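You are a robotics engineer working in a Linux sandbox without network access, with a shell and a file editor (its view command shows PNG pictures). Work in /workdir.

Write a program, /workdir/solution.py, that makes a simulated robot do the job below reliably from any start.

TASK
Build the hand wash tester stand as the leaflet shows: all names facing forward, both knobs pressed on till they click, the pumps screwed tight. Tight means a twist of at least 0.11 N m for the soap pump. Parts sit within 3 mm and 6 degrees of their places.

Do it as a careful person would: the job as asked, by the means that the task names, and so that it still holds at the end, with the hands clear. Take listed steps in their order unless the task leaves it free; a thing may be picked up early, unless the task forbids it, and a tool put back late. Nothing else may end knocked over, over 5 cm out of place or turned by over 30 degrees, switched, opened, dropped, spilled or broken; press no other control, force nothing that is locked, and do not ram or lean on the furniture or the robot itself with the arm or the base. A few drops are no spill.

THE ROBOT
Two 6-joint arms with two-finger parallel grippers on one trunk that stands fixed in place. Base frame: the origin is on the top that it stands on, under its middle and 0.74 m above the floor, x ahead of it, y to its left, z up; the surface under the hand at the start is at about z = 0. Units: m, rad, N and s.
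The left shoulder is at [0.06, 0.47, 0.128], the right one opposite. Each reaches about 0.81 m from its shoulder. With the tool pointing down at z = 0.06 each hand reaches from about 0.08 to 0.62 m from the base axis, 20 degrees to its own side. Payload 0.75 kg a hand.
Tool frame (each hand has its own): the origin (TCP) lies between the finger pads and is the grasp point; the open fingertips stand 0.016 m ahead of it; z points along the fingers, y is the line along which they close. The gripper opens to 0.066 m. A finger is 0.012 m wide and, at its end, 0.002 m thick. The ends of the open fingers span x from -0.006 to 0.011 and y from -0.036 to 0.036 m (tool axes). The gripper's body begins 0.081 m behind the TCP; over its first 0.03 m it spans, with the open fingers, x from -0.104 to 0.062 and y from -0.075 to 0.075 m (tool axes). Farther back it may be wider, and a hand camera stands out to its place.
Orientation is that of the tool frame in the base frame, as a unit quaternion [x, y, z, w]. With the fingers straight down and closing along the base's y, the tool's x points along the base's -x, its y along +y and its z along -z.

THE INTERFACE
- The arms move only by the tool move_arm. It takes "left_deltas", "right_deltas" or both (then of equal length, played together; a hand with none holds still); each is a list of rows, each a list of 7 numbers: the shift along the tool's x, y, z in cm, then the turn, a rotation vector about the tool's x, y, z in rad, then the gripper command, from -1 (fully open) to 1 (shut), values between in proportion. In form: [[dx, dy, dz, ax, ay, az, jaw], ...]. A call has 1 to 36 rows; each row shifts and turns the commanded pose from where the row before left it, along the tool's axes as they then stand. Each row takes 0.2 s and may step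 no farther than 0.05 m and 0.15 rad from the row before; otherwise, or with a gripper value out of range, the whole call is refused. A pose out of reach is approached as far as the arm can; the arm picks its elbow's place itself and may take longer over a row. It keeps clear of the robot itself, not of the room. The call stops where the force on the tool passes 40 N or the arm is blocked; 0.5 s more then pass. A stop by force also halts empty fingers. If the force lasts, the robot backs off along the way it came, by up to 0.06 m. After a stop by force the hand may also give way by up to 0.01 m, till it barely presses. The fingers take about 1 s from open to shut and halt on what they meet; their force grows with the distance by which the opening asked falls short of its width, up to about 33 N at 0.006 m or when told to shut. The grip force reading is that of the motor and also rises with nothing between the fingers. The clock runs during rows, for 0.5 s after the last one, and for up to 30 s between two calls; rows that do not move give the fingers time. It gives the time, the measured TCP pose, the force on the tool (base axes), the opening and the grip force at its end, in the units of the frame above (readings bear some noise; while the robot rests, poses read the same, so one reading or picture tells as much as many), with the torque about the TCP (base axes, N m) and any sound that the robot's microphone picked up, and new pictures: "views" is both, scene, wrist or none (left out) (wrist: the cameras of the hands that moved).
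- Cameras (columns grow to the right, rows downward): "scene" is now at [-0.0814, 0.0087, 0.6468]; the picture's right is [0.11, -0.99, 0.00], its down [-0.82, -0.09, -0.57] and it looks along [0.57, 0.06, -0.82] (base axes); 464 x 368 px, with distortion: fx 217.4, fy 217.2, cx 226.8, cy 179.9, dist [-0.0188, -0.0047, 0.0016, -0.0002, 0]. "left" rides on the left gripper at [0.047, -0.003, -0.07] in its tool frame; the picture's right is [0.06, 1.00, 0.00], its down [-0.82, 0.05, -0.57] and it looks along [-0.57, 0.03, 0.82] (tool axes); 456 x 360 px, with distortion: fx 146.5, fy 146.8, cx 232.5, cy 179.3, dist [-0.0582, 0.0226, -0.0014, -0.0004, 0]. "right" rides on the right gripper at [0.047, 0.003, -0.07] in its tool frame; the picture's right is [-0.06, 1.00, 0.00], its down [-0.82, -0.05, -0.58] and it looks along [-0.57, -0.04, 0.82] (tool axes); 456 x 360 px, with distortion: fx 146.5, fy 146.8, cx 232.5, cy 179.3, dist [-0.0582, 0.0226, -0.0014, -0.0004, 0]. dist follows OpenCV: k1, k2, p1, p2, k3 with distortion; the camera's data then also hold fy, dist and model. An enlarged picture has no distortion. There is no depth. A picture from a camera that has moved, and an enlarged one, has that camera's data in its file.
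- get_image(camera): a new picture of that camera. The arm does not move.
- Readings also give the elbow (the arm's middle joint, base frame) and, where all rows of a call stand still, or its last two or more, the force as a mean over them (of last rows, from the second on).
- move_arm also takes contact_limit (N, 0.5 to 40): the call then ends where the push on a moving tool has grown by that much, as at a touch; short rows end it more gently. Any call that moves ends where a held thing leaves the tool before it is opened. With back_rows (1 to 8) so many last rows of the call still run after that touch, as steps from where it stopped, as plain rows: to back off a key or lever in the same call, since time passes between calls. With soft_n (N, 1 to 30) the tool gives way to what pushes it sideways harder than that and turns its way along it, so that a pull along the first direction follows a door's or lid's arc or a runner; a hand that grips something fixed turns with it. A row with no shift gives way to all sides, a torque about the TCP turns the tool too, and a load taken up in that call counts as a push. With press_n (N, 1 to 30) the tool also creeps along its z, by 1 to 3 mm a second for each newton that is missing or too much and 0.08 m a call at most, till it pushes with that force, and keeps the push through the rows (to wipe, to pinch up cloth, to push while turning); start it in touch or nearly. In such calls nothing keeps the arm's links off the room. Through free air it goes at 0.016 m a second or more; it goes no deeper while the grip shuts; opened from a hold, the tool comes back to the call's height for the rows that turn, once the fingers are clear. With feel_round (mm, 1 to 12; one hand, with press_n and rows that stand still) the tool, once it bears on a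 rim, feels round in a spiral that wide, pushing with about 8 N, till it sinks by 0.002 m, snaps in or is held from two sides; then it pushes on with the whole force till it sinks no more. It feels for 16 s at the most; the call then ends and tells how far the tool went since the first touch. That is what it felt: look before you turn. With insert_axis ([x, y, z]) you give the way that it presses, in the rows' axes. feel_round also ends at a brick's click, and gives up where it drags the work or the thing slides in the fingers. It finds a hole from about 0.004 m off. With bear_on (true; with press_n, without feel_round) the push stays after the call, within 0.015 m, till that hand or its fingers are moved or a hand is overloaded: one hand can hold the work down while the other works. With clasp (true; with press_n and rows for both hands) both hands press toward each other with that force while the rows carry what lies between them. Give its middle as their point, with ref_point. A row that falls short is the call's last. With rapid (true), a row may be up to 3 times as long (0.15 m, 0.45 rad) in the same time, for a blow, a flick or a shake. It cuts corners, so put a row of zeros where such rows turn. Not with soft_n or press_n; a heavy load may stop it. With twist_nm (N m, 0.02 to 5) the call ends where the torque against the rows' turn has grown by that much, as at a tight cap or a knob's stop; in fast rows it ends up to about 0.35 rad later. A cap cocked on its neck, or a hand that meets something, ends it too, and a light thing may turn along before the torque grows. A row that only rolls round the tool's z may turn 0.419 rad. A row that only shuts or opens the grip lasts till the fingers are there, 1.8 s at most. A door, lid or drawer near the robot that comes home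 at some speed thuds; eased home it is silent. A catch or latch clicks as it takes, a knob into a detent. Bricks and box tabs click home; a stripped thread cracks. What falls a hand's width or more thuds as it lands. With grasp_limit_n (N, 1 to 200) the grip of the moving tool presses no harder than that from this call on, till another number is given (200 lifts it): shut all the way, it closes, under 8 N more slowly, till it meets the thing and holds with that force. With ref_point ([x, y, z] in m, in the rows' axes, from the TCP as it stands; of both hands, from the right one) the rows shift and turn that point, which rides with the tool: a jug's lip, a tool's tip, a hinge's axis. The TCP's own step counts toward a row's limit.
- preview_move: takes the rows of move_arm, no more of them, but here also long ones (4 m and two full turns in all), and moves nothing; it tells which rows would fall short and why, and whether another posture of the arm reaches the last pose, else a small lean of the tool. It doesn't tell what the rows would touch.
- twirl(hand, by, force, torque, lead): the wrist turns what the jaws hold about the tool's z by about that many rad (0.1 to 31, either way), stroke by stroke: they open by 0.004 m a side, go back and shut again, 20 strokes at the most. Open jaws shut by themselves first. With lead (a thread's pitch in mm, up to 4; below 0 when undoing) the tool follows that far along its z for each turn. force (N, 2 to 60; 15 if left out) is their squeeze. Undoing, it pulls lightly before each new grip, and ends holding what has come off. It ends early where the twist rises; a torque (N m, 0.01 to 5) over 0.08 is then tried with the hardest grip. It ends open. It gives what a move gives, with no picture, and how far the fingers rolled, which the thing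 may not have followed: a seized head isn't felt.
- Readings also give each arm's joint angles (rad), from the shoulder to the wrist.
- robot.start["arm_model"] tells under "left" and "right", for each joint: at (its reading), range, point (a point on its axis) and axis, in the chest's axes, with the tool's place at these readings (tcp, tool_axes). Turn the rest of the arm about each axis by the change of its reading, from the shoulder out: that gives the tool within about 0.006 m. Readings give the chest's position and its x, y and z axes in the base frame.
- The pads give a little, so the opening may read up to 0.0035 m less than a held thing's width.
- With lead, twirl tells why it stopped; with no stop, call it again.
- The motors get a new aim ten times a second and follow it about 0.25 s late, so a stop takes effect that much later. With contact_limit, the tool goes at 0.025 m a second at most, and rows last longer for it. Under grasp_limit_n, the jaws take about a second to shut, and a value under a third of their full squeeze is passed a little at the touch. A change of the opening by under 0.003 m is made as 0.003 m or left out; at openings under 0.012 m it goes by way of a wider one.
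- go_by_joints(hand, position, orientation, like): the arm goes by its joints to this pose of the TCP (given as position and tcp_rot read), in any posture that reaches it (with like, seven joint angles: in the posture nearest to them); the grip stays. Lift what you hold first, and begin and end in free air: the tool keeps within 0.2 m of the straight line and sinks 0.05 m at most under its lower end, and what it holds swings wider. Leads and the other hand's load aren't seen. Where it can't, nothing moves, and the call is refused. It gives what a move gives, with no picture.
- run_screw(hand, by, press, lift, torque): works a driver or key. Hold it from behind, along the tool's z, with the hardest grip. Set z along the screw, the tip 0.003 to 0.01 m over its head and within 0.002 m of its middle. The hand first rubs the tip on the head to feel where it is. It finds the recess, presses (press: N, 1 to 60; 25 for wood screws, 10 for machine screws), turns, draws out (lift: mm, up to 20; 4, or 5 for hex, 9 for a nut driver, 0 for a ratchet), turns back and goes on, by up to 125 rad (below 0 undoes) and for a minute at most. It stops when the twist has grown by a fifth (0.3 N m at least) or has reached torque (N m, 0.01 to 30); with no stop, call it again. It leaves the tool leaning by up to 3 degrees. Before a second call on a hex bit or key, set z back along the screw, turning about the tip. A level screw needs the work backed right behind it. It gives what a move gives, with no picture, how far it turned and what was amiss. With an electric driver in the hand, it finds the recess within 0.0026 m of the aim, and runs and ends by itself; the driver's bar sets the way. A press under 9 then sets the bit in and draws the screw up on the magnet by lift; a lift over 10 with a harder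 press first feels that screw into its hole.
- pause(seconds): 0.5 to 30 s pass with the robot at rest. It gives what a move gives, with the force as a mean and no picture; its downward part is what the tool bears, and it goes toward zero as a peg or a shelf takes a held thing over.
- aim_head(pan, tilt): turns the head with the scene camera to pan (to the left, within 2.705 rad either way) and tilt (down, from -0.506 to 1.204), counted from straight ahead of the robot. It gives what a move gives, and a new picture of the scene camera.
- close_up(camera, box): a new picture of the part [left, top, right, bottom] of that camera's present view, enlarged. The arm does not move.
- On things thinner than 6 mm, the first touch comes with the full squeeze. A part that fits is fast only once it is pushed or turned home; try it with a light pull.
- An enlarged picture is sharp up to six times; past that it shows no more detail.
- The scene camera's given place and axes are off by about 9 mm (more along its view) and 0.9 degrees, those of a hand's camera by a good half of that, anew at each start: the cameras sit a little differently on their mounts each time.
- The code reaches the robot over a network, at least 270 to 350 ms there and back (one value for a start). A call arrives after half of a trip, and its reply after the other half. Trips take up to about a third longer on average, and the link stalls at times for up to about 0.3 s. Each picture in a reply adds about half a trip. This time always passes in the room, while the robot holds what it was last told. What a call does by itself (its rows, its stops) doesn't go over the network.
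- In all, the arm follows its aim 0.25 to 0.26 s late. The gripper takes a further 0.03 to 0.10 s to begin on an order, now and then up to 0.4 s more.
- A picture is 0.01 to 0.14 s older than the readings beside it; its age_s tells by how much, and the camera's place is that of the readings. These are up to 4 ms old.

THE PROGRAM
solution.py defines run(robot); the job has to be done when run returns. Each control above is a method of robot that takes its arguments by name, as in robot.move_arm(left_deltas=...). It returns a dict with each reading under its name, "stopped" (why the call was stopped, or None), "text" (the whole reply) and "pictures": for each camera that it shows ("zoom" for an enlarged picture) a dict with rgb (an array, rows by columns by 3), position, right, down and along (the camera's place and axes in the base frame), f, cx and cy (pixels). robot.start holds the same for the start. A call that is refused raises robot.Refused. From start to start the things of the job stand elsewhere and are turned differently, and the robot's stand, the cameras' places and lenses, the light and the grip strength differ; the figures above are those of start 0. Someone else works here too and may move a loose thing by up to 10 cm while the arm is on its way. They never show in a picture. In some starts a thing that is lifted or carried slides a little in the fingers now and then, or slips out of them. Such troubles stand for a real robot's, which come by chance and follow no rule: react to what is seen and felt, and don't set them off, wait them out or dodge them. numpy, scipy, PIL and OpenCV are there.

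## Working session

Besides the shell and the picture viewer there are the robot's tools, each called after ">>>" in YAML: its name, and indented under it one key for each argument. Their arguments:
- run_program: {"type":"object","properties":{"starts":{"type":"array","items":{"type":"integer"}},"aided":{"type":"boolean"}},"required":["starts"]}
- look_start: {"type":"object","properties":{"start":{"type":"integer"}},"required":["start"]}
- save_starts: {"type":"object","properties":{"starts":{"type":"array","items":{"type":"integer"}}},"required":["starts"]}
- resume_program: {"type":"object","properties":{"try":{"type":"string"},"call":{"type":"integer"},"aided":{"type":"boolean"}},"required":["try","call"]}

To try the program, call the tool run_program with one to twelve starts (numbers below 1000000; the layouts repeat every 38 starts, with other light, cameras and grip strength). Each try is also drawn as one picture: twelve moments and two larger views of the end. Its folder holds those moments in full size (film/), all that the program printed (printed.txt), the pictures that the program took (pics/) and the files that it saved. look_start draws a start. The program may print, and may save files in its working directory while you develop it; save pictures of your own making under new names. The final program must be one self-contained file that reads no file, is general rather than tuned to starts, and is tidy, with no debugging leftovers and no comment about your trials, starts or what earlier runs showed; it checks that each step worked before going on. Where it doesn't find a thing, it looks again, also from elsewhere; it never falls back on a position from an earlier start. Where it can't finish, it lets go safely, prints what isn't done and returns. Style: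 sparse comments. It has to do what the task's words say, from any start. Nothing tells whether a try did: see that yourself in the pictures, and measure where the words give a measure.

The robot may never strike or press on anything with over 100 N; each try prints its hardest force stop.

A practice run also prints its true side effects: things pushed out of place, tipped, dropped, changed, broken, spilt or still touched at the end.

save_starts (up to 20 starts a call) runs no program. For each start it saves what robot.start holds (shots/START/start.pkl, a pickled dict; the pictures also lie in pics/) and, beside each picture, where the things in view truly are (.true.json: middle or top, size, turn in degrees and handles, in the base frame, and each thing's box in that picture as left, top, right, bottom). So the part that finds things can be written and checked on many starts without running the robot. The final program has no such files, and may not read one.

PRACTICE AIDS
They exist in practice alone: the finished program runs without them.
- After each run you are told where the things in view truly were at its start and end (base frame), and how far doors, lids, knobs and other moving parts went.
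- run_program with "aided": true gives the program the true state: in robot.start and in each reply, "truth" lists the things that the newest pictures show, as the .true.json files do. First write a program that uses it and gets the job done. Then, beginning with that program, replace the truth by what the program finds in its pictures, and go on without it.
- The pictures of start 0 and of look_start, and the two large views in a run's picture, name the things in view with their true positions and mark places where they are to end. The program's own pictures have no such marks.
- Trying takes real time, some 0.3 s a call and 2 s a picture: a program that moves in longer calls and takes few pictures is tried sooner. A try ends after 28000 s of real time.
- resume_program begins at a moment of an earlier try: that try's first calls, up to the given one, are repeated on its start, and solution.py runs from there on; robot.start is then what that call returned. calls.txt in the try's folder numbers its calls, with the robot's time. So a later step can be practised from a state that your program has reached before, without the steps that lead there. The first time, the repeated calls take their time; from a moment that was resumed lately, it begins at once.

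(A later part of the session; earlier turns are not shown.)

```bash
cd /workdir; cat src/00_head.py src/10_shapes.py src/20_vision.py
```

```text
"""Builds the hand wash tester stand: bottles, tiles, bar, knobs, pumps."""
import itertools
from contextlib import suppress
from copy import copy
from functools import cached_property, lru_cache

import cv2
import numpy as np
from scipy import ndimage
from scipy.optimize import least_squares
from scipy.spatial import ConvexHull
from scipy.spatial.transform import Rotation

MM = 0.001
DEG = np.pi / 180
X, Y, Z = np.eye(3)
norm = np.linalg.norm
inv = np.linalg.inv


class Failed(Exception):
    """A step did not work out."""


class Lost(Failed):
    def __init__(self, thing):
        super().__init__(f"the {thing.name} isn't where it was")
        thing.pose, thing.placed = None, False


# ---------------------------------------------------------------- geometry

def turn(rotvec):
    return Rotation.from_rotvec(np.reshape(rotvec, (-1, 3))).as_matrix().reshape(np.shape(rotvec) + (3,))


def rotvec(R):
    return Rotation.from_matrix(R.reshape(-1, 3, 3)).as_rotvec().reshape(R.shape[:-1])


def frame(R=np.eye(3), p=(0, 0, 0)):
    R, p = np.asarray(R), np.asarray(p, float)
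    M = np.zeros(np.broadcast_shapes(R.shape[:-2], p.shape[:-1]) + (4, 4))
    M[..., :3, :3], M[..., :3, 3], M[..., 3, 3] = R, p, 1
    return M


def shift(p):
    return frame(p=p)


def spin(axis, angle):
    return frame(turn(np.multiply.outer(angle, axis)))


def carry(M, points):
    return np.asarray(points) @ np.swapaxes(M[..., :3, :3], -1, -2) + (
        M[..., None, :3, 3] if np.ndim(points) > 1 else M[..., :3, 3])


def nudge(M, twist, pivot):
    """M shifted by twist[:3] and turned by twist[3:] about a point, in the outer axes."""
    R = turn(twist[..., 3:])
    return frame(R, twist[..., :3] + pivot - R @ pivot) @ M


def offset(A, B, pivot):
    """The twist that nudges A to B."""
    D = B @ inv(A)
    return np.concatenate([carry(D, pivot) - pivot, rotvec(D[..., :3, :3])], -1)


def unit(v):
    return v / np.maximum(norm(v, axis=-1, keepdims=True), 1e-12)


def wrap(angle):
    return (angle + np.pi) % (2 * np.pi) - np.pi


def heading(v):
    return np.arctan2(v[..., 1], v[..., 0])


def between(a, b):
    return np.arccos(np.clip(np.sum(unit(a) * unit(b), -1), -1, 1))


def circle(n):
    return np.arange(n) * 2 * np.pi / n


def levelled(M):
    """The nearest pose that stands flat on the table."""
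    return shift(M[:3, 3] * [1, 1, 0]) @ spin(Z, np.arctan2(M[1, 0] - M[0, 1], M[0, 0] + M[1, 1]))


# ---------------------------------------------------------------- shapes of the parts

class Solid:
    """A convex body."""

    def __init__(self, corners):
        self.corners = np.asarray(corners, float)
        self.planes = np.unique(ConvexHull(self.corners).equations.round(6), axis=0)
        self.centre = self.corners.mean(0)
        self.radius = norm(self.corners - self.centre, axis=1).max()

    def gap(self, points):
        """About how far the points lie outside."""
        normals = self.planes[:, :3]
        heights = points @ normals.T + self.planes[:, 3]
        first = heights.max(1)
        second = (heights - first[:, None] * normals[heights.argmax(1)] @ normals.T).max(1)
        return np.where(first > 0, np.hypot(first, second), first)

    def hides(self, points, eye, grown=0.0):
        start = points @ self.planes[:, :3].T + self.planes[:, 3] - grown
        slope = (eye - points) @ self.planes[:, :3].T + 1e-12
        t = -start / slope
        return np.where(slope < 0, t, 0).max(1) < np.minimum(np.where(slope > 0, t, 1).min(1), 1)


def block(low, high):
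    return Solid(list(itertools.product(*zip(low, high))))


class Shape:
    """Solids and sampled edges of a thing. Sizes are given in mm."""

    def __init__(self, step):
        self.step = step
        self.solids = []
        self.points, self.along, self.face_a, self.face_b = (np.zeros((0, 3)) for _ in range(4))
        self.radius, self.owner = np.zeros(0), np.zeros(0, int)

    def add(self, points, along, face_a, face_b, radius=0.0):
        n = len(points)
        self.points = np.vstack([self.points, points * MM])
        self.along = np.vstack([self.along, np.broadcast_to(along, (n, 3))])
        self.face_a = np.vstack([self.face_a, np.broadcast_to(face_a, (n, 3))])
        self.face_b = np.vstack([self.face_b, np.broadcast_to(face_b, (n, 3))])
        self.radius = np.append(self.radius, np.broadcast_to(radius * MM, n))
        self.owner = np.append(self.owner, np.full(n, len(self.solids) - 1))

    def spread(self, length):
        n = max(3, round(length / self.step))
        return (np.arange(n) + 0.75) / (n + 0.5)

    def line(self, a, b, face_a, face_b, radius=0.0):
        self.add(a + np.outer(self.spread(norm(b - a)), b - a), unit(b - a), face_a, face_b, radius)

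    def ring(self, centre, r, up, out=1, radius=0.0):
        n = max(12, round(2 * np.pi * r / self.step))
        radial = spin(Z, circle(n))[:, :3, 0]
        self.add(centre + radial * (r - radius) - up * radius * Z, np.cross(Z, radial), up * Z, out * radial, radius)

    def box(self, low, high, radius=0.0):
        low, high = np.array(low, float), np.array(high, float)
        self.solids.append(block(low * MM, high * MM))
        mid, half = (low + high) / 2, (high - low) / 2 - radius
        for t, a, b in ((X, Y, Z), (Y, Z, X), (Z, X, Y)):
            for i, j in itertools.product((-1, 1), repeat=2):
                corner = mid + (i * a + j * b) * half
                self.line(corner - t * half, corner + t * half, i * a, j * b, radius)
        return self

    def drum(self, r, z0, z1, r1=None, at=(0, 0), rims=(-1, 1), sides=True, radius=0.0):
        r1 = r if r1 is None else r1
        radial = spin(Z, circle(12))[:, :3, 0]
        foot, top = np.array([*at, z0], float), np.array([*at, z1], float)
        self.solids.append(Solid(np.vstack([foot + radial * r, top + radial * r1]) * MM))
        for up in rims:
            self.ring(top if up > 0 else foot, r1 if up > 0 else r, up, radius=radius)
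        s = self.spread(z1 - z0)
        for side in (-1, 1) if sides else ():
            self.add(foot + np.outer(s, top - foot), side * Z, 0 * Z, 0 * Z, r + s * (r1 - r))
        return self

    def recess(self, centre, length, width):
        half = np.array([length, width, 0]) / 2
        for t, out in ((X, Y), (X, -Y), (Y, X), (Y, -X)):
            mid = centre + out * half
            self.line(mid - t * half, mid + t * half, Z, -Z - 0.01 * out)

    def join(self, other, pose):
        R = pose[:3, :3].T
        self.add(carry(pose, other.points) / MM, other.along @ R, other.face_a @ R, other.face_b @ R, other.radius / MM)
        self.owner[-len(other.owner):] = other.owner + len(self.solids)
        self.solids += [Solid(carry(pose, solid.corners)) for solid in other.solids]
        return self

    @property
    def corners(self):
        return np.vstack([solid.corners for solid in self.solids])

    def seen_from(self, eye):
        """Visible edge samples: indices, places, outward directions, and which lie on an outline."""
        sight = unit(eye - self.points)
        a, b = np.sum(sight * self.face_a, 1), np.sum(sight * self.face_b, 1)
        ridge = self.face_a + self.face_b
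        flank = ~ridge.any(1)
        out = unit(np.cross(self.along, sight))
        out[np.sum(out * ridge, 1) < 0] *= -1
        outline = np.where(flank, np.abs(np.sum(sight * self.along, 1)) < 0.97, (a > 0) != (b > 0))
        crease = (a > 0.25) & (b > 0.25)
        points = self.points + self.radius[:, None] * np.where(outline[:, None], out, unit(ridge))
        shown = outline | crease
        probe = points + 0.4 * MM * np.where(outline[:, None], out, sight)
        for k, solid in enumerate(self.solids):
            rest = np.flatnonzero(shown & (self.owner != k))
            shown[rest] &= ~solid.hides(probe[rest] + sight[rest] * MM, eye, -0.1 * MM)
            outline[rest] &= ~solid.hides(probe[rest], probe[rest] - sight[rest])
        index = np.flatnonzero(shown)
        return index, points[index], out[index], outline[index]


COLOURS = ("pink", "yellow", "green", "purple")
POCKET_X = (-90, -30, 30, 90)
POST_X = (-136, 136)
ROW_Y, SLOT_Y = 15.8, -35.1
BASE_TOP, POCKET_FLOOR, SLOT_FLOOR, BAR_Z, PIN_TOP, THREAD_TOP = 28, 8, 16, 78.5, 97, 97.7
SHOULDER, NECK_TOP, BAR_THICKNESS, REST_TOP, HOLDER_TOP = 70, 94, 7, 12, 73.5


def base_shape():
    shape = Shape(5).box((-152, -50, 0), (152, 50, BASE_TOP))
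    for x in POCKET_X:
        shape.recess(np.array([x, ROW_Y, BASE_TOP - 0.5]), 43.7, 43.7)
        shape.recess(np.array([x, SLOT_Y, BASE_TOP - 0.5]), 45.7, 13.7)
    for x in POST_X:
        shape.drum(6, BASE_TOP, BAR_Z, at=(x, ROW_Y), rims=(), sides=False)
        shape.drum(3, BAR_Z, PIN_TOP, at=(x, ROW_Y), rims=(), sides=False)
    return shape


def bottle_shape():
    shape = Shape(2.5).box((-21, -21, 0), (21, 21, SHOULDER), 2.7).drum(11, SHOULDER, 90.2, rims=(1,))
    shape.drum(11, 90.2, NECK_TOP, 9.9, rims=(1,), sides=False).ring(NECK_TOP * Z, 9, 1, -1)
    return shape


def tile_shape():
    return Shape(2).box((-22, -6, 0), (22, 6, 30), 1.5)


def bar_shape():
    shape = Shape(3).box((-150, -20, 0), (150, 20, BAR_THICKNESS))
    for x in POCKET_X + POST_X:
        shape.ring(np.array([x, 0, BAR_THICKNESS]), 12.3 if x in POCKET_X else 3.5, 1, -1)
    return shape


def rest_shape():
    shape = Shape(4).box((-53, -6, 0), (53, 6, 8))
    return shape.box((-65, -33, 0), (-53, 33, REST_TOP)).box((53, -33, 0), (65, 33, REST_TOP))


def knob_shape():
    return Shape(1.5).drum(10, 0, 15).drum(10, 15, 18, 7, rims=(1,), sides=False)


@lru_cache(None)
def pump_shape(nozzle=None):
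    """A pump from its collar's lower rim, with the nozzle turned by so many rad from the front."""
    shape = Shape(1.8).drum(15, 0, 17, radius=0.8).drum(4.5, 17, 29, rims=()).drum(11, 29, 41.3, radius=2.4)
    shape.drum(5.5, -13, 0, rims=()).drum(2.2, -22, -13, 5.5, rims=()).drum(2, -62.5, -22, rims=())
    shape.drum(0.9, -66, -62.5, 2, rims=(-1,), sides=False)
    if nozzle is not None:
        shape.join(Shape(1.5).box((-4, -26, 33.5), (4, -9, 40.5), 1.5), spin(Z, nozzle))
    return shape


def holder_shape():
    return Shape(4).box((-55.5, -55.5, 0), (55.5, 55.5, HOLDER_TOP))


def leaflet_shape():
    shape = Shape(8).join(Shape(8).box((0, -210, 0), (2, 210, 297)), spin(Y, 32 * DEG))
    shape.solids.append(Solid([(x, y, z) for y in (-0.2, 0.2) for x, z in ((0.01, 0), (0.16, 0.24), (0.23, 0))]))
    return shape


def finger_shape(side):
    """A finger, from its tip's inner face. Only the edges that the hand's camera sees are sampled."""
    shape, mirror, facing = Shape(2), np.array([1, side, 1]), unit(np.array([47, 0, -80.0]))
    for a, b, out in (((9.05, -0.4, 15.9), (16.25, 15.5, -20), X + side * Y),
                      ((-1.2, -0.2, 15.9), (-15.7, 3.4, -30), -side * Y),
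                      ((9.05, -0.1, 15.9), (-1.2, -0.2, 15.9), -side * Y)):
        shape.line(a * mirror, b * mirror, facing, 0.01 * out - facing)
    for sections in (((16, -1.2, 9, 0, 0.5), (-40, -19, 20.3, 4, 24.5)),
                     ((-38, -19, 20, 4, 24), (-52, -27, 30, 5, 29), (-76, -25, 25, 7, 29))):
        shape.solids.append(Solid([np.array([x, y, z]) * mirror * MM for z, x0, x1, y0, y1 in sections
                                   for x in (x0, x1) for y in (y0, y1)]))
    return shape


FINGERS = {side: finger_shape(side) for side in (-1, 1)}


# ---------------------------------------------------------------- fitting shapes to pictures

HUES = {"wood": (31, 10), "yellow": (50, 8), "green": (141, 30), "purple": (263, 22), "pink": (340, 17)}
REVERSED = {"white": 0.6, "metal": 1}  # worth of an outline where the thing is darker than its ground


def balanced(rgb):
    """The picture scaled so that the grey table top comes out near 1 in each channel."""
    image = rgb.astype(np.float32)
    smooth = cv2.blur(image, (5, 5))[::3, ::3].reshape(-1, 3) + 1
    level = smooth.mean(1)
    cast = smooth / level[:, None]
    grey = (level > 45) & (np.abs(cast[:, 1] - 1.02) < 0.05) & (np.abs(cast[:, 2] - cast[:, 0] - 0.15) < 0.45)
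    if grey.sum() < 50:
        return image / 110
    return image / (np.median(cast[grey], 0) * np.median(level[grey])).astype(np.float32)


class View:
    """A picture with its lens, and the best known pose of its camera."""

    def __init__(self, picture):
        self.rgb = balanced(picture["rgb"])
        self.size = np.array(self.rgb.shape[1::-1])
        self.focal = np.array([picture["f"], picture.get("fy", picture["f"])])
        self.centre = np.array([picture["cx"], picture["cy"]]) - 0.5
        self.dist = np.array(picture.get("dist", np.zeros(5)), float)
        axes = np.array([picture["right"], picture["down"], picture["along"]]).T
        self.pose = self.given = frame(turn(rotvec(axes)), picture["position"])
        self.fingers = []
        self.maps = {}
        self.raw = picture  # note(

    @cached_property
    def soft(self):
        return cv2.GaussianBlur(self.rgb, (0, 0), 1.2)

    def pixels(self, local):
        depth = np.maximum(local[..., 2], 1e-3)
        x, y = np.clip(local[..., 0] / depth, -4, 4), np.clip(local[..., 1] / depth, -4, 4)
        if self.dist.any():
            k1, k2, p1, p2, _ = self.dist
            r = x * x + y * y
            k = 1 + r * (k1 + k2 * r)
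            x, y = x * k + 2 * p1 * x * y + p2 * (r + 2 * x * x), y * k + p1 * (r + 2 * y * y) + 2 * p2 * x * y
        return np.stack([x, y], -1) * self.focal + self.centre

    def project(self, points):
        return self.pixels(carry(inv(self.pose), points))

    def inside(self, uv, margin=2):
        return np.all((uv >= margin) & (uv <= self.size - 1 - margin), -1)

    def tone(self, name):
        """How much each pixel looks like the named material, from 0 to about 1."""
        if name not in self.maps:
            smooth = cv2.GaussianBlur(self.rgb, (0, 0), 0.9)
            hue, saturation, value = cv2.split(cv2.cvtColor(smooth + 0.02, cv2.COLOR_RGB2HSV))
            if name in HUES:
                middle, width = HUES[name]
                tone = np.exp(-(((hue - middle + 180) % 360 - 180) / width) ** 4)
                tone *= np.clip(saturation / 0.2 - 0.6, 0, 1) * np.clip(value / 0.12 - 0.8, 0, 1)
                if name == "wood":
                    bright = np.percentile(value[tone > 0.5], 80) if (tone > 0.5).any() else 1
                    tone *= np.minimum(value / bright, 1.2)
            elif name == "black":
                tone = np.clip((0.7 - value) / 0.45, 0, 1.3)
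            else:
                tone = smooth.min(2) * np.clip(2 - saturation / 0.2, 0, 1)
            self.maps[name] = tone.astype(np.float32)
        return self.maps[name]


def sample(image, uv):
    uv = uv.astype(np.float32)
    return cv2.remap(image, uv[..., 0], uv[..., 1], cv2.INTER_LINEAR, borderMode=cv2.BORDER_REPLICATE)


def hidden(points, eyes, screens):
    """Which lines of sight are cut by one of the (solid, pose) pairs."""
    points, eyes = np.broadcast_arrays(np.atleast_2d(points), eyes)
    rays, cut = unit(eyes - points), np.zeros(len(points), bool)
    for solid, pose in screens:
        to_centre = carry(pose, solid.centre) - points
        near = np.sum(to_centre ** 2, 1) - np.sum(to_centre * rays, 1) ** 2 < (solid.radius + MM) ** 2
        if near.any():
            cut[near] |= solid.hides(carry(inv(pose), points[near]), carry(inv(pose), eyes[near]), MM)
    return cut


class Guess:
    """A pose that may be off by about `spread` (three shifts, three turns) along `axes`."""

    def __init__(self, pose, spread=(0,) * 6, pivot=None, axes=np.eye(3)):
        self.start = pose
        self.pivot = pose[:3, 3] if pivot is None else pivot
        self.spread = np.kron(np.eye(2), axes) * np.multiply(spread, [MM] * 3 + [DEG] * 3)
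        self.u = np.zeros(6)
        self.covariance = self.spread @ self.spread.T

    def at(self, u):
        return nudge(self.start, u @ self.spread.T, self.pivot)

    @property
    def pose(self):
        return self.at(self.u)


class Sight:
    """One shape as one view shows it. `screens` are (solid, pose) pairs that may hide it."""

    def __init__(self, view, shape, tone, thing, camera=None, screens=()):
        self.view, self.shape, self.tone, self.thing = view, shape, view.tone(tone), thing
        self.coloured, self.reversed = tone in COLOURS, REVERSED.get(tone, -1)
        self.camera = camera or Guess(view.pose)
        self.screens = list(screens)
        self.share = self.count = self.cover = 0
        self.tone_name = tone  # note(

    def pixels(self, points, thing=None, camera=None):
        thing = self.thing.pose if thing is None else thing
        camera = self.camera.pose if camera is None else camera
        return self.view.pixels(carry(inv(camera) @ thing, points))

    def varied(self, points, guess, u):
        pose = guess.at(u)
        return self.pixels(points, pose if guess is self.thing else None, pose if guess is self.camera else None)

    def shows(self, points):
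        thing, camera = self.thing.pose, self.camera.pose
        screens = self.screens + [(solid, camera @ pose) for solid, pose in self.view.fingers]
        return (self.view.inside(self.pixels(points)) & (carry(inv(camera) @ thing, points)[:, 2] > 0.01)
                & ~hidden(carry(thing, points), camera[:3, 3], screens))

    def choose(self):
        """Picks the edge samples that should be visible."""
        index, points, out, outline = self.shape.seen_from(carry(inv(self.thing.pose), self.camera.pose[:3, 3]))
        keep = self.shows(points)
        self.cover = keep.sum() / max(len(keep), 1)
        uv = self.pixels(points)
        tangent = self.pixels(points + 0.2 * MM * self.shape.along[index]) - uv
        if keep.any():  # thin out the edges that look short
            keep &= norm(tangent, axis=1) > index * 0.618 % 1 * 0.8 * np.median(norm(tangent[keep], axis=1))
        self.index, self.points, self.outline = index[keep], points[keep], outline[keep]
        self.uv, self.tangent = uv[keep], unit(tangent[keep])
        self.normal = self.tangent[:, ::-1] * [1, -1]
        outward = np.sum((self.pixels(self.points + MM * out[keep]) - self.uv) * self.normal, 1)
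        self.normal[outward < 0] *= -1
        self.scale = np.abs(outward) + 1e-6
        return len(self.index) >= 6

    def contrast(self, uv, blur):
        """How well the outline, placed at uv, parts the shape's material from the rest."""
        tone = cv2.GaussianBlur(self.tone, (0, 0), blur)
        uv, step = uv[:, self.outline], self.normal[self.outline] * (blur + 1)
        rise = sample(tone, uv - step) - sample(tone, uv + step)
        if self.reversed > 0:
            step = step[:, ::-1] * [1, -1]
            rise = 2 * (np.maximum(rise, -self.reversed * rise) - np.abs(sample(tone, uv - step) - sample(tone, uv + step)))
        return np.tanh(rise * self.view.inside(uv) / 0.3).sum(1) / max(self.outline.sum(), 1)

    def seek(self, guess, grain, draws=1200):
        """Coarse search over one guess; `grain` is the size of the shape's features in mm."""
        rng = np.random.default_rng(0)
        best, width, score = guess.u[None], 1.3, [0]
        for blur in (1, 0.7, 0.5, 0.3):
            if not self.choose() or not self.outline.any():
                return 0
            tries = best[rng.integers(len(best), size=draws)] + rng.normal(0, width, (draws, 6))
            tries[:len(best)] = best
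            score = self.contrast(self.varied(self.points, guess, tries), max(0.8, blur * grain * np.median(self.scale)))
            best = tries[np.argsort(0.002 * np.sum(tries ** 2, 1) - score)[:8]]
            guess.u, width, draws = best[0], width * (0.25 if blur == 1 else 0.5), 400
        return max(score)

    def aligned(self, uv):
        """Whether the picture's edges at uv, a row for each sample, run the way that the shape's do."""
        across, along = (norm(sample(self.view.soft, uv + d[:, None]) - sample(self.view.soft, uv - d[:, None]), axis=2)
                         for d in (self.normal, self.tangent))
        return np.clip(2.5 - 4 * along / (across + 0.01), 0, 1)

    def match(self, reach):
        """Finds the picture's edge within `reach` mm of each sample."""
        if not self.choose():
            self.found, self.weight = self.uv, np.zeros(len(self.uv))
            return
        span = np.clip(reach * self.scale, 2.5, 30)
        steps = np.arange(-int(span.max()) - 4, int(span.max()) + 5)
        line = self.uv[:, None] + steps[:, None] * self.normal[:, None]
        side = (self.tangent * np.clip(self.scale * self.shape.step / 5, 0.5, 2)[:, None])[:, None]
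        colour = sum(sample(self.view.rgb, line + k * side) for k in range(-2, 3)) / 5
        if self.coloured:
            light = colour[:, len(steps) // 2 - 4:len(steps) // 2].mean((1, 2), keepdims=True)
            colour = (colour - 0.9 * self.outline[:, None, None] * colour.mean(2, keepdims=True)) / (0.08 + 0.5 * light)
        tone = sum(sample(self.tone, line + k * side) for k in (-1.5, 0, 1.5)) / 3
        strength = norm(ndimage.gaussian_filter1d(colour, 1.0, axis=1, order=1), axis=2)
        before, here, after = strength[:, 2:-4], strength[:, 3:-3], strength[:, 4:-2]
        inner, outer = tone[:, :-6], tone[:, 6:]
        crease = 2 * np.minimum(inner, outer) - 1 if self.coloured else inner + outer
        fitting = np.where(self.outline[:, None], (inner - outer) / 0.3, crease).clip(max(self.reversed, 0), 1)
        quality = np.minimum(here / 0.04, 1 + here) * fitting * ((here >= before) & (here > after))
        if self.reversed > 0:
            quality *= self.aligned(line[:, 3:-3])
        away = steps[3:-3] / span[:, None]
        rows, best = np.arange(len(line)), np.argmax(quality * np.maximum(1 - 0.6 * away ** 2, 0), 1)
        a, b, c = before[rows, best], here[rows, best], after[rows, best]
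        fine = np.clip(0.5 * (a - c) / np.minimum(a - 2 * b + c, -1e-9), -0.5, 0.5)
        self.found = self.uv + (steps[3:-3][best] + fine)[:, None] * self.normal
        self.weight = np.clip(quality[rows, best] * 1.5 - 0.1, 0, 1) * np.where(self.outline, 1, 0.3)

    def misses(self, uv):
        return np.sum((uv - self.found) * self.normal, -1)


def fit(sights, reaches=(3, 2, 1.2, 0.8)):
    """Moves all guesses till the shapes' edges lie on those in the pictures."""
    guesses = list({id(g): g for s in sights for g in (s.thing, s.camera) if g.spread.any()}.values())
    size = 6 * len(guesses)
    for reach in reaches:
        for sight in sights:
            sight.match(reach)
        for strictness in (1, 0.6, 0.4):
            hessian, slope = np.eye(size), np.concatenate([g.u for g in guesses])
            for sight in sights:
                miss = sight.misses(sight.pixels(sight.points))
                jacobian = np.zeros((size, len(miss)))
                for i, g in enumerate(guesses):
                    if g is sight.thing or g is sight.camera:
                        moved = sight.varied(sight.points, g, g.u + 1e-3 * np.eye(6))
                        jacobian[6 * i:6 * i + 6] = (sight.misses(moved) - miss) / 1e-3
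                tolerance = np.maximum(strictness * reach * sight.scale, 0.6)
                weight = sight.weight / (1 + (miss / tolerance) ** 2) ** 2 / (1 + (0.5 * sight.scale) ** 2)
                hessian += (jacobian * weight) @ jacobian.T
                slope += jacobian @ (weight * miss)
            for g, step in zip(guesses, np.linalg.solve(hessian, slope).reshape(-1, 6)):
                g.u = g.u - step
    covariance = inv(hessian)
    for i, g in enumerate(guesses):
        g.covariance = g.spread @ covariance[6 * i:6 * i + 6, 6 * i:6 * i + 6] @ g.spread.T
    for sight in sights:
        miss = np.abs(sight.misses(sight.pixels(sight.points)))
        sight.good = (miss < np.maximum(1.0, 0.6 * sight.scale)) & (sight.weight > 0.1)
        sight.count = np.sum(sight.good & sight.outline)
        sight.share = sight.count / max(sight.outline.sum(), 1)
        sight.score = (sight.count + sight.good.sum()) / max(sight.outline.sum() + len(miss), 1)


def fit_from_many(sight, tries=16):
    """The best of several fits: from the sight's guess as it stands, then from others within its spread."""
    rng, fits = np.random.default_rng(0), []
    for k in range(tries):
        trial = copy(sight)
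        trial.thing = copy(sight.thing)
        if k:
            trial.thing.u = rng.uniform(-1, 1, 6) * min(k - 1, 1 + k / tries)
        fit([trial])
        fits.append(trial)
        if trial.score > 0.86:
            break
    return max(fits, key=lambda trial: trial.score - 0.006 * np.sum(trial.thing.u ** 2))
```

```bash
cd /workdir; cat src/30_arm.py src/35_things.py src/40_room.py
```

```text
# ---------------------------------------------------------------- arms

UPPER, FORE, HAND = np.array([0.06, 0, 0.3]), 0.3, 0.1998
JOINT_LOW = np.array([-2.0, -1.2, 0.4, -2.9, 0.25, -2.97])
JOINT_HIGH = np.array([2.0, 1.17, 2.85, 2.9, 2.12, 2.97])
FRICTION = np.array([6.3, 11, 8.5, 2, 2.5, 6.5]) * 1e-3
YIELD = np.array([4.5, 4, 4, 10, 9, 15]) * 1e-3
OPEN = 0.066
PADS = 0.003 * X


def beads(a, b, r0, r1, n):
    return np.column_stack([np.linspace(a, b, n), np.linspace(r0, r1, n)]) * MM


FINGER_BALLS = np.vstack([beads((x0, 1, 15), (x1, 4.5, 3), 1.5, 4, 4) for x0, x1 in ((0, -2), (8, 8))]
                         + [beads((x0, 6.5, -4), (x1, 17, -52), 5.5, 15, 6) for x0, x1 in ((-3, -15), (8, 16))])
HAND_BALLS = np.vstack([beads((x, -58, -94), (x, 58, -94), 17, 17, 8) for x in (-12, 12)]
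                       + [beads((-19, y, -86), (19, y, -86), 8, 8, 3) for y in (-69, 69)]
                       + [beads((55, 0, -85), (40, 0, -88), 20, 16, 2), beads((0, 0, -120), (0, 0, -200), 40, 48, 3),
                          beads((-50, 0, -128), (-105, 0, -122), 30, 38, 3)])
UPPER_BALLS = np.vstack([beads((0, 0, 150), (0, 0, 300), 24, 24, 4), beads((60, 0, 300), (60, 0, 300), 55, 55, 1)])
FORE_BALLS = beads((0, 0, 60), (0, 0, 250), 38, 42, 4)


def place_balls(M, balls):
    centres = carry(M, balls[:, :3])
    return np.concatenate([centres, np.broadcast_to(balls[:, 3:], centres.shape[:-1] + (1,))], -1)


def hand_balls(opening):
    finger = FINGER_BALLS + [0, opening / 2, 0, 0]
    return np.vstack([finger, finger * [1, -1, 1, 1], HAND_BALLS])


class Link:
    """The connection to the robot, with its latest readings."""

    def __init__(self, robot):
        self.robot, self.state, self.clicks = robot, robot.start, 0

    def call(self, name, **arguments):
        try:
            reply = getattr(self.robot, name)(**arguments)
        except self.robot.Refused as refusal:
            raise Failed(f"{name} was refused: {refusal}")
        if "left_position" in reply:
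            self.state = reply
        self.clicks += any("heard" in line and ("snap" in line or "click" in line) for line in reply["text"].splitlines())
        return reply


class Camera:
    def __init__(self, link, name):
        self.link, self.name = link, name
        self.wide = View(link.robot.start["pictures"][name])
        self.error = np.eye(4)

    def eye(self):
        return self.wide.given @ self.error

    def locate(self, view):
        view.pose = view.given @ self.error
        return view

    def shoot(self, points=None, margin=8):
        """A picture, enlarged so that it just holds the given points."""
        if points is None:
            return self.locate(View(self.link.call("get_image", camera=self.name)["pictures"][self.name]))
        size = self.wide.size
        local = carry(inv(self.eye()), points)
        uv = np.clip(local[:, :2] / np.maximum(local[:, 2:], 0.005) * self.wide.focal + self.wide.centre, 0, size)
        low, high = uv.min(0) - margin, uv.max(0) + margin
        half = size * np.clip(max((high - low) / size), 1 / 6, 0.98) / 2
        middle = np.clip((low + high) / 2, half, size - half)
        box = np.round([*(middle - half), *(middle + half)]).astype(int).tolist()
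        return self.locate(View(self.link.call("close_up", camera=self.name, box=box)["pictures"]["zoom"]))


class Arm(Camera):
    """One arm and its camera. Joint angles and poses are the true ones, as far as calibration knows them."""

    def __init__(self, link, name):
        super().__init__(link, name)
        self.side = 1 if name == "left" else -1
        self.shoulder = np.array([0.06, 0.47 * self.side, 0.128])
        self.zero = np.zeros(6)
        self.mount = self.nominal_mount = inv(self.read_pose()) @ self.wide.given
        self.aim = None
        self.jaw = OPEN
        self.bias = np.zeros(6)
        self.held = self.grasp = self.origin = None

    def reading(self, key):
        return self.link.state[f"{self.name}_{key}"]

    def read_pose(self):
        return frame(Rotation.from_quat(self.reading("tcp_rot")).as_matrix(), self.reading("position"))

    @property
    def q(self):
        return self.solve(self.read_pose()) + self.zero

    @property
    def pose(self):
        return self.tool(self.q)

    @property
    def opening(self):
        return self.reading("grip_width")

    def links(self, q):
        q = np.moveaxis(q, -1, 0)
        upper = shift(self.shoulder) @ spin(Z, q[0]) @ spin(Y, q[1])
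        fore = upper @ shift(UPPER) @ spin(Y, q[2])
        return upper, fore, fore @ shift(FORE * Z) @ spin(Z, q[3]) @ spin(Y, q[4]) @ spin(Z, q[5]) @ shift(HAND * Z)

    def tool(self, q):
        return self.links(q)[2]

    def solve(self, M):
        wrist = M[..., :3, 3] - HAND * M[..., :3, 2] - self.shoulder
        a, crank, d = norm(UPPER), np.arctan2(UPPER[0], UPPER[2]), norm(wrist, axis=-1)
        lean = between(wrist, Z) - np.arccos(np.clip((a * a + d * d - FORE ** 2) / (2 * a * d), -1, 1))
        bend = np.pi - np.arccos(np.clip((a * a + FORE ** 2 - d * d) / (2 * a * FORE), -1, 1))
        N = spin(Y, -lean - bend) @ spin(Z, -heading(wrist)) @ M
        return np.stack([heading(wrist), lean - crank, bend + crank, np.arctan2(N[..., 1, 2], N[..., 0, 2]),
                         np.arccos(np.clip(N[..., 2, 2], -1, 1)), np.arctan2(N[..., 2, 1], -N[..., 2, 0])], -1)

    @staticmethod
    def leeway(q):
        return np.minimum(q - JOINT_LOW, JOINT_HIGH - q).min(-1)

    def balls(self, q, opening):
        upper, fore, tool = self.links(q)
        return np.concatenate([place_balls(tool, hand_balls(opening)), place_balls(upper, UPPER_BALLS),
                               place_balls(fore, FORE_BALLS)], -2)

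    def sag(self, q):
        """How far the weight of the arm turns the shoulder and the elbow past their commands."""
        upper, fore, tool = self.links(q)
        masses = [(0.8, carry(upper, [0.02, 0, 0.2])), (0.73, carry(fore, 0.185 * Z)), (0.66, carry(tool, -0.1 * Z))]
        sag = np.zeros(6)
        for joint, link in ((1, upper), (2, fore)):
            moment = sum(np.cross(at - link[:3, 3], -9.81 * mass * Z) for mass, at in masses[joint - 1:])
            sag[joint] = 0.003 * moment @ link[:3, 1]
        return sag

    def eye(self):
        return self.pose @ self.mount

    def locate(self, view):
        view.q = self.solve(view.given @ inv(self.nominal_mount)) + self.zero
        view.tool = self.tool(view.q)
        view.pose = view.tool @ self.mount
        view.fingers = [(solid, inv(self.mount) @ shift(side * self.opening / 2 * Y))
                        for side, finger in FINGERS.items() for solid in finger.solids]
        return view

    def take_over(self):
        """Commands the present pose anew, so that the commanded pose is known."""
        self.aim = self.tool(self.q - self.zero - self.sag(self.q))
        self.link.call("go_by_joints", hand=self.name, position=self.aim[:3, 3].tolist(),
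                       orientation=Rotation.from_matrix(self.aim[:3, :3]).as_quat().tolist(),
                       like=self.reading("joint angles"))

    def send(self, aims, **options):
        """Plays commanded poses. A stop is a failure, unless the hand is pressing."""
        rows, last = [], self.aim
        for aim in aims:
            step = inv(last) @ aim
            n = int(max(norm(step[:3, 3]) / 0.049, norm(rotvec(step[:3, :3])) / 0.149)) + 1
            for i in range(n):
                part = rotvec(step[:3, :3]) / n
                move = turn(-i * part) @ step[:3, 3] / n
                last = last @ frame(turn(part), move)
                rows.append(([*np.round([*move * 100, *part], 7).tolist(), float(1 - 2 * self.jaw / OPEN)], last))
        for first in range(0, len(rows), 36):
            chunk = rows[first:first + 36]
            reply = self.link.call("move_arm", **{f"{self.name}_deltas": [row for row, _ in chunk]}, **options)
            self.aim = chunk[-1][1]
            if reply["stopped"]:
                self.aim = self.read_pose()
                if "press_n" not in options:
                    raise Failed(reply["stopped"])
                break
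        return reply

    def command(self, q):
        return q - self.zero - self.sag(q) + self.bias

    def follow(self, path, dwell=1, **options):
        """Moves through joint angles, leading each joint by its sag and its friction."""
        last, aims, way = self.q, [], np.zeros(6)
        for q in path:
            way = np.clip(way + (q - last) / 0.002, -1, 1)
            aims.append(self.tool(self.command(q) + way * FRICTION))
            last = q
        return self.send(aims + aims[-1:] * dwell + [self.tool(self.command(last))], **options)

    def straight(self, start, goal, step):
        """Joint angles along a straight way of the tool."""
        twist = offset(start, goal, start[:3, 3])
        n = int(max(norm(twist[:3]) / step, norm(twist[3:]) / 0.1)) + 1
        path = self.solve(nudge(start, np.outer(np.arange(1, n + 1) / n, twist), start[:3, 3]))
        jump = np.abs(np.diff(np.vstack([self.solve(start), path]), axis=0)).max()
        if self.leeway(path).min() < min(self.leeway(self.solve(start)), 0) - 0.06 or jump > 1:
            raise Failed(f"the {self.name} hand can't go straight there")
        return path

    def glide(self, *goals, step=0.012, start=None, **options):
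        stops = [self.pose if start is None else start, *goals]
        return self.follow(np.vstack([self.straight(a, b, step) for a, b in zip(stops, goals)]), **options)

    def learn(self, goal):
        """Takes up what the last free move missed its goal by."""
        self.bias = np.clip(self.bias + 0.8 * (self.solve(goal) - self.q), -0.025, 0.025)

    def press(self, force, rows=3, roll=0.0, **options):
        """Pushes straight down while the wrist rolls, then lets the push go."""
        aims = self.aim @ spin(Z, np.linspace(0, roll, rows + 1)[1:])
        reply = self.send(aims, press_n=force, insert_axis=(-self.pose[2, :3]).tolist(), **options)
        self.take_over()
        return reply

    def lean(self, force):
        """Brings the force on the resting tool to this vector, by leading each joint as far as it will yield."""
        jacobian = (self.tool(self.q + 1e-4 * np.eye(6))[:, :3, 3] - self.pose[:3, 3]) / 1e-4
        lead = YIELD * (jacobian @ (self.reading("contact_force") - force))
        self.send(self.tool(self.solve(self.aim) + np.outer([0.25, 0.5, 0.75, 1], lead)))

    def grip(self, opening, **options):
        self.jaw = np.clip(opening, 0, OPEN)
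        return self.send([self.aim] * 3, **options)


# ---------------------------------------------------------------- the things of the job

class Kind:
    """A sort of thing. Sizes are in mm.

    grain: size of the features that it is found by; sides: how often it repeats in a turn (0: round);
    tilts: the angles that it can rest at; faces: the turns that change nothing but the place of its name;
    name_zone: half width, y, lower and upper end of the name.
    """

    def __init__(self, name, shape, tone, grain, sides, tilts=(0,), faces=(np.eye(4),), name_zone=None):
        self.name, self.shape, self.tone, self.grain, self.sides = name, shape, tone, grain, sides
        self.faces, self.name_zone = np.array(faces), name_zone
        self.middle = (shape.corners.min(0) + shape.corners.max(0)) / 2
        self.radius = norm(shape.corners - self.middle, axis=1).max()
        self.rests = [self.resting(spin(X, tilt * DEG)) for tilt in tilts]

    def resting(self, attitude):
        return shift(-np.append(carry(attitude, self.middle)[:2], carry(attitude, self.shape.corners)[:, 2].min())) @ attitude

    def handled(self, height, depth, widths, standoff, entry, hover, balls):
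        """Held at `height`, `depth` ahead of the TCP. It sinks `entry` into its place, coming from `hover` above."""
        self.hold, self.standoff, self.entry, self.hover = height * MM * Z, standoff * MM, entry * MM, hover * MM
        self.depth, self.widths, self.balls = depth * MM, np.array(widths) * MM, balls
        lean, side, ahead = (a.ravel() for a in np.meshgrid(circle(36), circle(4 if self.sides else 24), (depth, depth + 3.5)))
        self.grasps = shift((3.5 * X + np.outer(ahead, Z)) * MM) @ spin(Y, np.pi + lean) @ spin(Z, side) @ shift(-self.hold)
        return self

    def width(self, grasps):
        return np.where(np.abs(grasps[..., 1, 0]) > 0.7, *self.widths)


def cage(half_x, half_y, z0, z1, r, n):
    return np.vstack([beads((x, y, z0), (x, y, z1), r, r, n) for x in (-half_x, half_x) for y in {-half_y, half_y}])


BASE = Kind("base", base_shape(), "wood", 6, 1)
HOLDER = Kind("pump holder", holder_shape(), "wood", 6, 4)
LEAFLET = Kind("leaflet", leaflet_shape(), "white", 15, 1)
BAR_REST = Kind("bar rest", rest_shape(), "wood", 4, 2)
BAR = Kind("bar", bar_shape(), "metal", 4, 2, faces=spin(Z, circle(2))).handled(
    3.5, 10, (300, 40), 55, 17, 40, np.vstack([beads((-144, y, 3.5), (144, y, 3.5), 8, 8, 20) for y in (-13, 13)]))
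BAR.rests.insert(0, shift(REST_TOP * MM * Z))
BOTTLE = Kind("bottle", bottle_shape(), None, 5, 4, (0, 90), spin(Z, circle(4)), (13, -21, 38, 62)).handled(
    56, 5, (42, 42), 75, 20, 45, np.vstack([cage(12, 12, 11, 60, 13, 5), beads((0, 0, 83), (0, 0, 83), 14, 14, 1)]))
TILE = Kind("tile", tile_shape(), None, 3, 2, (0, 90),
            [flip @ half for flip in (np.eye(4), shift(0.03 * Z) @ spin(Y, np.pi)) for half in spin(Z, circle(2))],
            (11, -6, 15, 22)).handled(24, 9, (44, 12), 50, 12, 35, np.vstack([cage(x, 0, 6, 24, 8, 3) for x in (5, 16)]))
KNOB = Kind("knob", knob_shape(), "black", 3, 0, (0, 90, 180)).handled(
    10, 10, (20, 20), 50, 12, 35, beads((0, 0, 9), (0, 0, 9), 13, 13, 1))
PUMP = Kind("pump", pump_shape(), "white", 3, 0, (100, 86)).handled(
    8.5, 8, (30, 30), 60, 5, 85, np.vstack([beads((0, 0, -63), (0, 0, -8), 4, 7, 8), beads((0, 0, 8), (0, 0, 33), 17, 26, 2)]))


class Thing:
    def __init__(self, kind, colour=None, seat=None):
        self.kind, self.tone, self.name = kind, colour or kind.tone, f"{colour} {kind.name}" if colour else kind.name
        self.seat = seat
        self.pose = self.nozzle = None
        self.rest, self.crooked = kind.rests[0], False
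        self.placed = self.done = self.sought = False
        self.failures = self.detours = self.wound = 0
        self.evidence = np.zeros(len(kind.faces))

    @property
    def shape(self):
        return self.kind.shape if self.nozzle is None else pump_shape(self.nozzle)

    @property
    def middle(self):
        return carry(self.pose, self.kind.middle)

    @property
    def corners(self):
        return carry(self.pose, self.shape.corners)

    @property
    def front_known(self):
        return not self.kind.name_zone or np.diff(np.sort(self.evidence))[-1] >= 1

    def settled(self):
        """Its pose, put back exactly on what it rests on."""
        return self.pose if self.crooked or self.placed else shift(self.middle * [1, 1, 0]) @ frame(
            levelled(self.pose @ inv(self.rest))[:3, :3]) @ self.rest


def seat(x, y, z):
    return shift(np.array([x, y, z]) * MM)


def make_things():
    return ([Thing(kind) for kind in (BASE, LEAFLET, HOLDER, BAR_REST)] + [Thing(BAR, seat=seat(0, ROW_Y, BAR_Z))]
            + [Thing(BOTTLE, colour, seat(x, ROW_Y, POCKET_FLOOR)) for colour, x in zip(COLOURS, POCKET_X)]
            + [Thing(TILE, colour, seat(x, SLOT_Y, SLOT_FLOOR)) for colour, x in zip(COLOURS, POCKET_X)]
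            + [Thing(KNOB) for _ in POST_X] + [Thing(PUMP) for _ in POCKET_X])


# ---------------------------------------------------------------- keeping clear

WALL_Y, WALL_X, CRUISE = 0.572, 0.745, 0.12
FIXTURES = [
    Shape(9).drum(52, 0, 45).solids[0],
    block((-0.03, -0.03, 0), (0.03, 0.03, 0.8)),
    block((-0.16, -0.07, 0.55), (0.03, 0.07, 0.8)),
    *[Shape(9).drum(105, 0, 80, at=(60, y)).solids[0] for y in (-470, 470)],
    block((0.17, -1.0, 0), (0.52, -0.462, 0.05)),
    block((0.5, -1.0, 0), (0.75, -0.6, 0.3)),
]
UNSEEN = [block((0, -0.45, 0), (0.7, 0.5, 0.11)),
          Solid([(x, y, z) for y in (-0.3, 0.33) for x, z in ((0.49, 0), (0.64, 0.28), (0.75, 0.28), (0.75, 0))])]
TABLE = np.array([(0.02, -0.47), (0.68, 0.52)])


def clearance(balls, obstacles, cap=0.05, floor=True):
    """The least gap, for each set of balls, to the table, the walls and the obstacles."""
    centres, radii = balls[..., :3], balls[..., 3]
    gaps = np.minimum(WALL_Y - centres[..., 1], WALL_X - centres[..., 0])
    gaps = np.minimum((np.minimum(gaps, centres[..., 2] + 0.003) if floor else gaps) - radii, cap)
    for solid, pose in obstacles:
        corners = carry(pose, solid.corners)
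        low, high = corners.min(0), corners.max(0)
        near = centres[..., 2] < high[2] + radii + cap
        for axis in (0, 1):
            near &= np.abs(centres[..., axis] - (low[axis] + high[axis]) / 2) < (high[axis] - low[axis]) / 2 + radii + cap
        if near.any():
            gaps[near] = np.minimum(gaps[near], solid.gap(carry(inv(pose), centres[near])) - radii[near])
    return gaps.min(-1)


def ramp(arm, a, b, pace=1.0):
    """Evenly spaced joint angles from a to b, one for each row of a move."""
    probe = arm.tool(np.linspace(a, b, 9))
    length = norm(np.diff(probe[:, :3, 3], axis=0), axis=1).max() * 8
    angle = norm(rotvec((inv(probe[:-1]) @ probe[1:])[:, :3, :3]), axis=1).max() * 8
    n = int(max(length / 0.04, angle / 0.135, np.abs(b - a).max() / 0.18) / pace) + 1
    return np.linspace(a, b, n + 1)[1:]


class Room:
    """The robot, the things on its table, and free ways between them."""

    def __init__(self, robot):
        self.link = Link(robot)
        self.head = Camera(self.link, "scene")
        self.arms = [Arm(self.link, "left"), Arm(self.link, "right")]
        self.things, self.unseen = make_things(), UNSEEN
        self.base, self.picture, self.ready = self.things[0], None, False

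    def all(self, kind):
        return [thing for thing in self.things if thing.kind is kind]

    def other(self, arm):
        return self.arms[arm is self.arms[0]]

    @property
    def bearer(self):
        return next((arm for arm in self.arms if arm.held), None)

    def put_base(self, pose):
        self.base.pose = pose
        for thing in self.things:
            if thing.placed:
                thing.pose = None if pose is None else pose @ thing.seat

    def screens(self, *ignored):
        return [(solid, thing.pose) for thing in self.things if thing.pose is not None and thing not in ignored
                for solid in thing.shape.solids]

    def obstacles(self, *ignored):
        return [(solid, np.eye(4)) for solid in FIXTURES + self.unseen] + self.screens(*ignored)

    @staticmethod
    def moving_balls(arm, path):
        balls = arm.balls(path, max(arm.opening, arm.jaw))
        if arm.held:
            balls = np.concatenate([balls, place_balls(arm.tool(path) @ arm.grasp, arm.held.kind.balls)], -2)
        return balls

    def transit_gap(self, arm, path):
        balls, other = self.moving_balls(arm, path), self.other(arm)
        theirs = other.balls(other.q, other.opening)[::2]
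        apart = norm(balls[:, ::2, None, :3] - theirs[:, :3], axis=-1) - balls[:, ::2, None, 3] - theirs[:, 3]
        return np.minimum(clearance(balls, self.obstacles(arm.held)), apart.min((1, 2)) - 0.02)

    def route(self, arm, goal, margin):
        start = arm.q
        ends = np.minimum(self.transit_gap(arm, np.array([start, goal])) - 0.003, margin)

        def free(a, b):
            path = ramp(arm, a, b, 0.35)
            along = [np.abs(path - end).max(1) for end in (start, goal)]
            needed = np.minimum(np.minimum(ends[0] + 0.04 * along[0], ends[1] + 0.04 * along[1]), margin)
            return np.all(self.transit_gap(arm, path) >= needed) and tilt(path) < tilt(np.array([start, goal])) + 0.45

        def tilt(path):
            return between((arm.tool(path) @ arm.grasp)[:, :3, 2], Z).max() if arm.held and arm.held.kind is BOTTLE else 0

        def raised(q):
            lifts = [shift(h * Z + back * unit(arm.shoulder - arm.tool(q)[:3, 3]) * [1, 1, 0])
                     for h, back in ((0.04, 0), (0.08, 0.01), (0.13, 0.04), (0.18, 0.08))]
            ups = arm.solve(np.array(lifts) @ arm.tool(q))
            return [up for up in ups if arm.leeway(up) > 0 and np.abs(up - q).max() < 1.5 and free(q, up)]

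        def detour(q):
            height = self.moving_balls(arm, q)[:, 2].min()
            return height + 3 * far * max(CRUISE - height, 0)

        far = norm((arm.tool(start) - arm.tool(goal))[:2, 3]) > 0.06
        firsts, lasts = [start] + raised(start), [goal] + raised(goal)
        for first, last in sorted(itertools.product(firsts, lasts), key=lambda pair: sum(map(detour, pair))):
            if free(first, last):
                return [first, last, goal]
        rng = np.random.default_rng(0)
        for width in np.linspace(0.1, 0.8, 250):
            first, last = firsts[rng.integers(len(firsts))], lasts[rng.integers(len(lasts))]
            via = first + (last - first) * rng.uniform(0, 1, 6) + rng.normal(0, width, 6) * [0.5, 0.5, 0.7, 1, 1, 1]
            if arm.leeway(via) > 0 and free(first, via) and free(via, last):
                return [first, via, last, goal]
        raise Failed(f"no free way for the {arm.name} arm")

    def travel(self, arm, pose, margin=0.02):
        stops = [arm.q] + self.route(arm, arm.solve(pose), margin)
        path = np.vstack([ramp(arm, a, b) for a, b in zip(stops, stops[1:]) if (a != b).any()] + stops[-1:])[:-1]
        if len(path) > 2:
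            path = np.vstack([path[:-1], path[-1] + np.outer([0.4, 0.1, 0], path[-2] - path[-1])])
        arm.follow(path)

    def park(self, *arms):
        for arm in arms or self.arms:
            pose = arm.origin if arm.held else shift((0.36, 0.43 * arm.side, 0.29)) @ spin(Y, np.pi)
            if np.abs(arm.q - arm.solve(pose)).max() > 0.15:
                self.travel(arm, pose)
```

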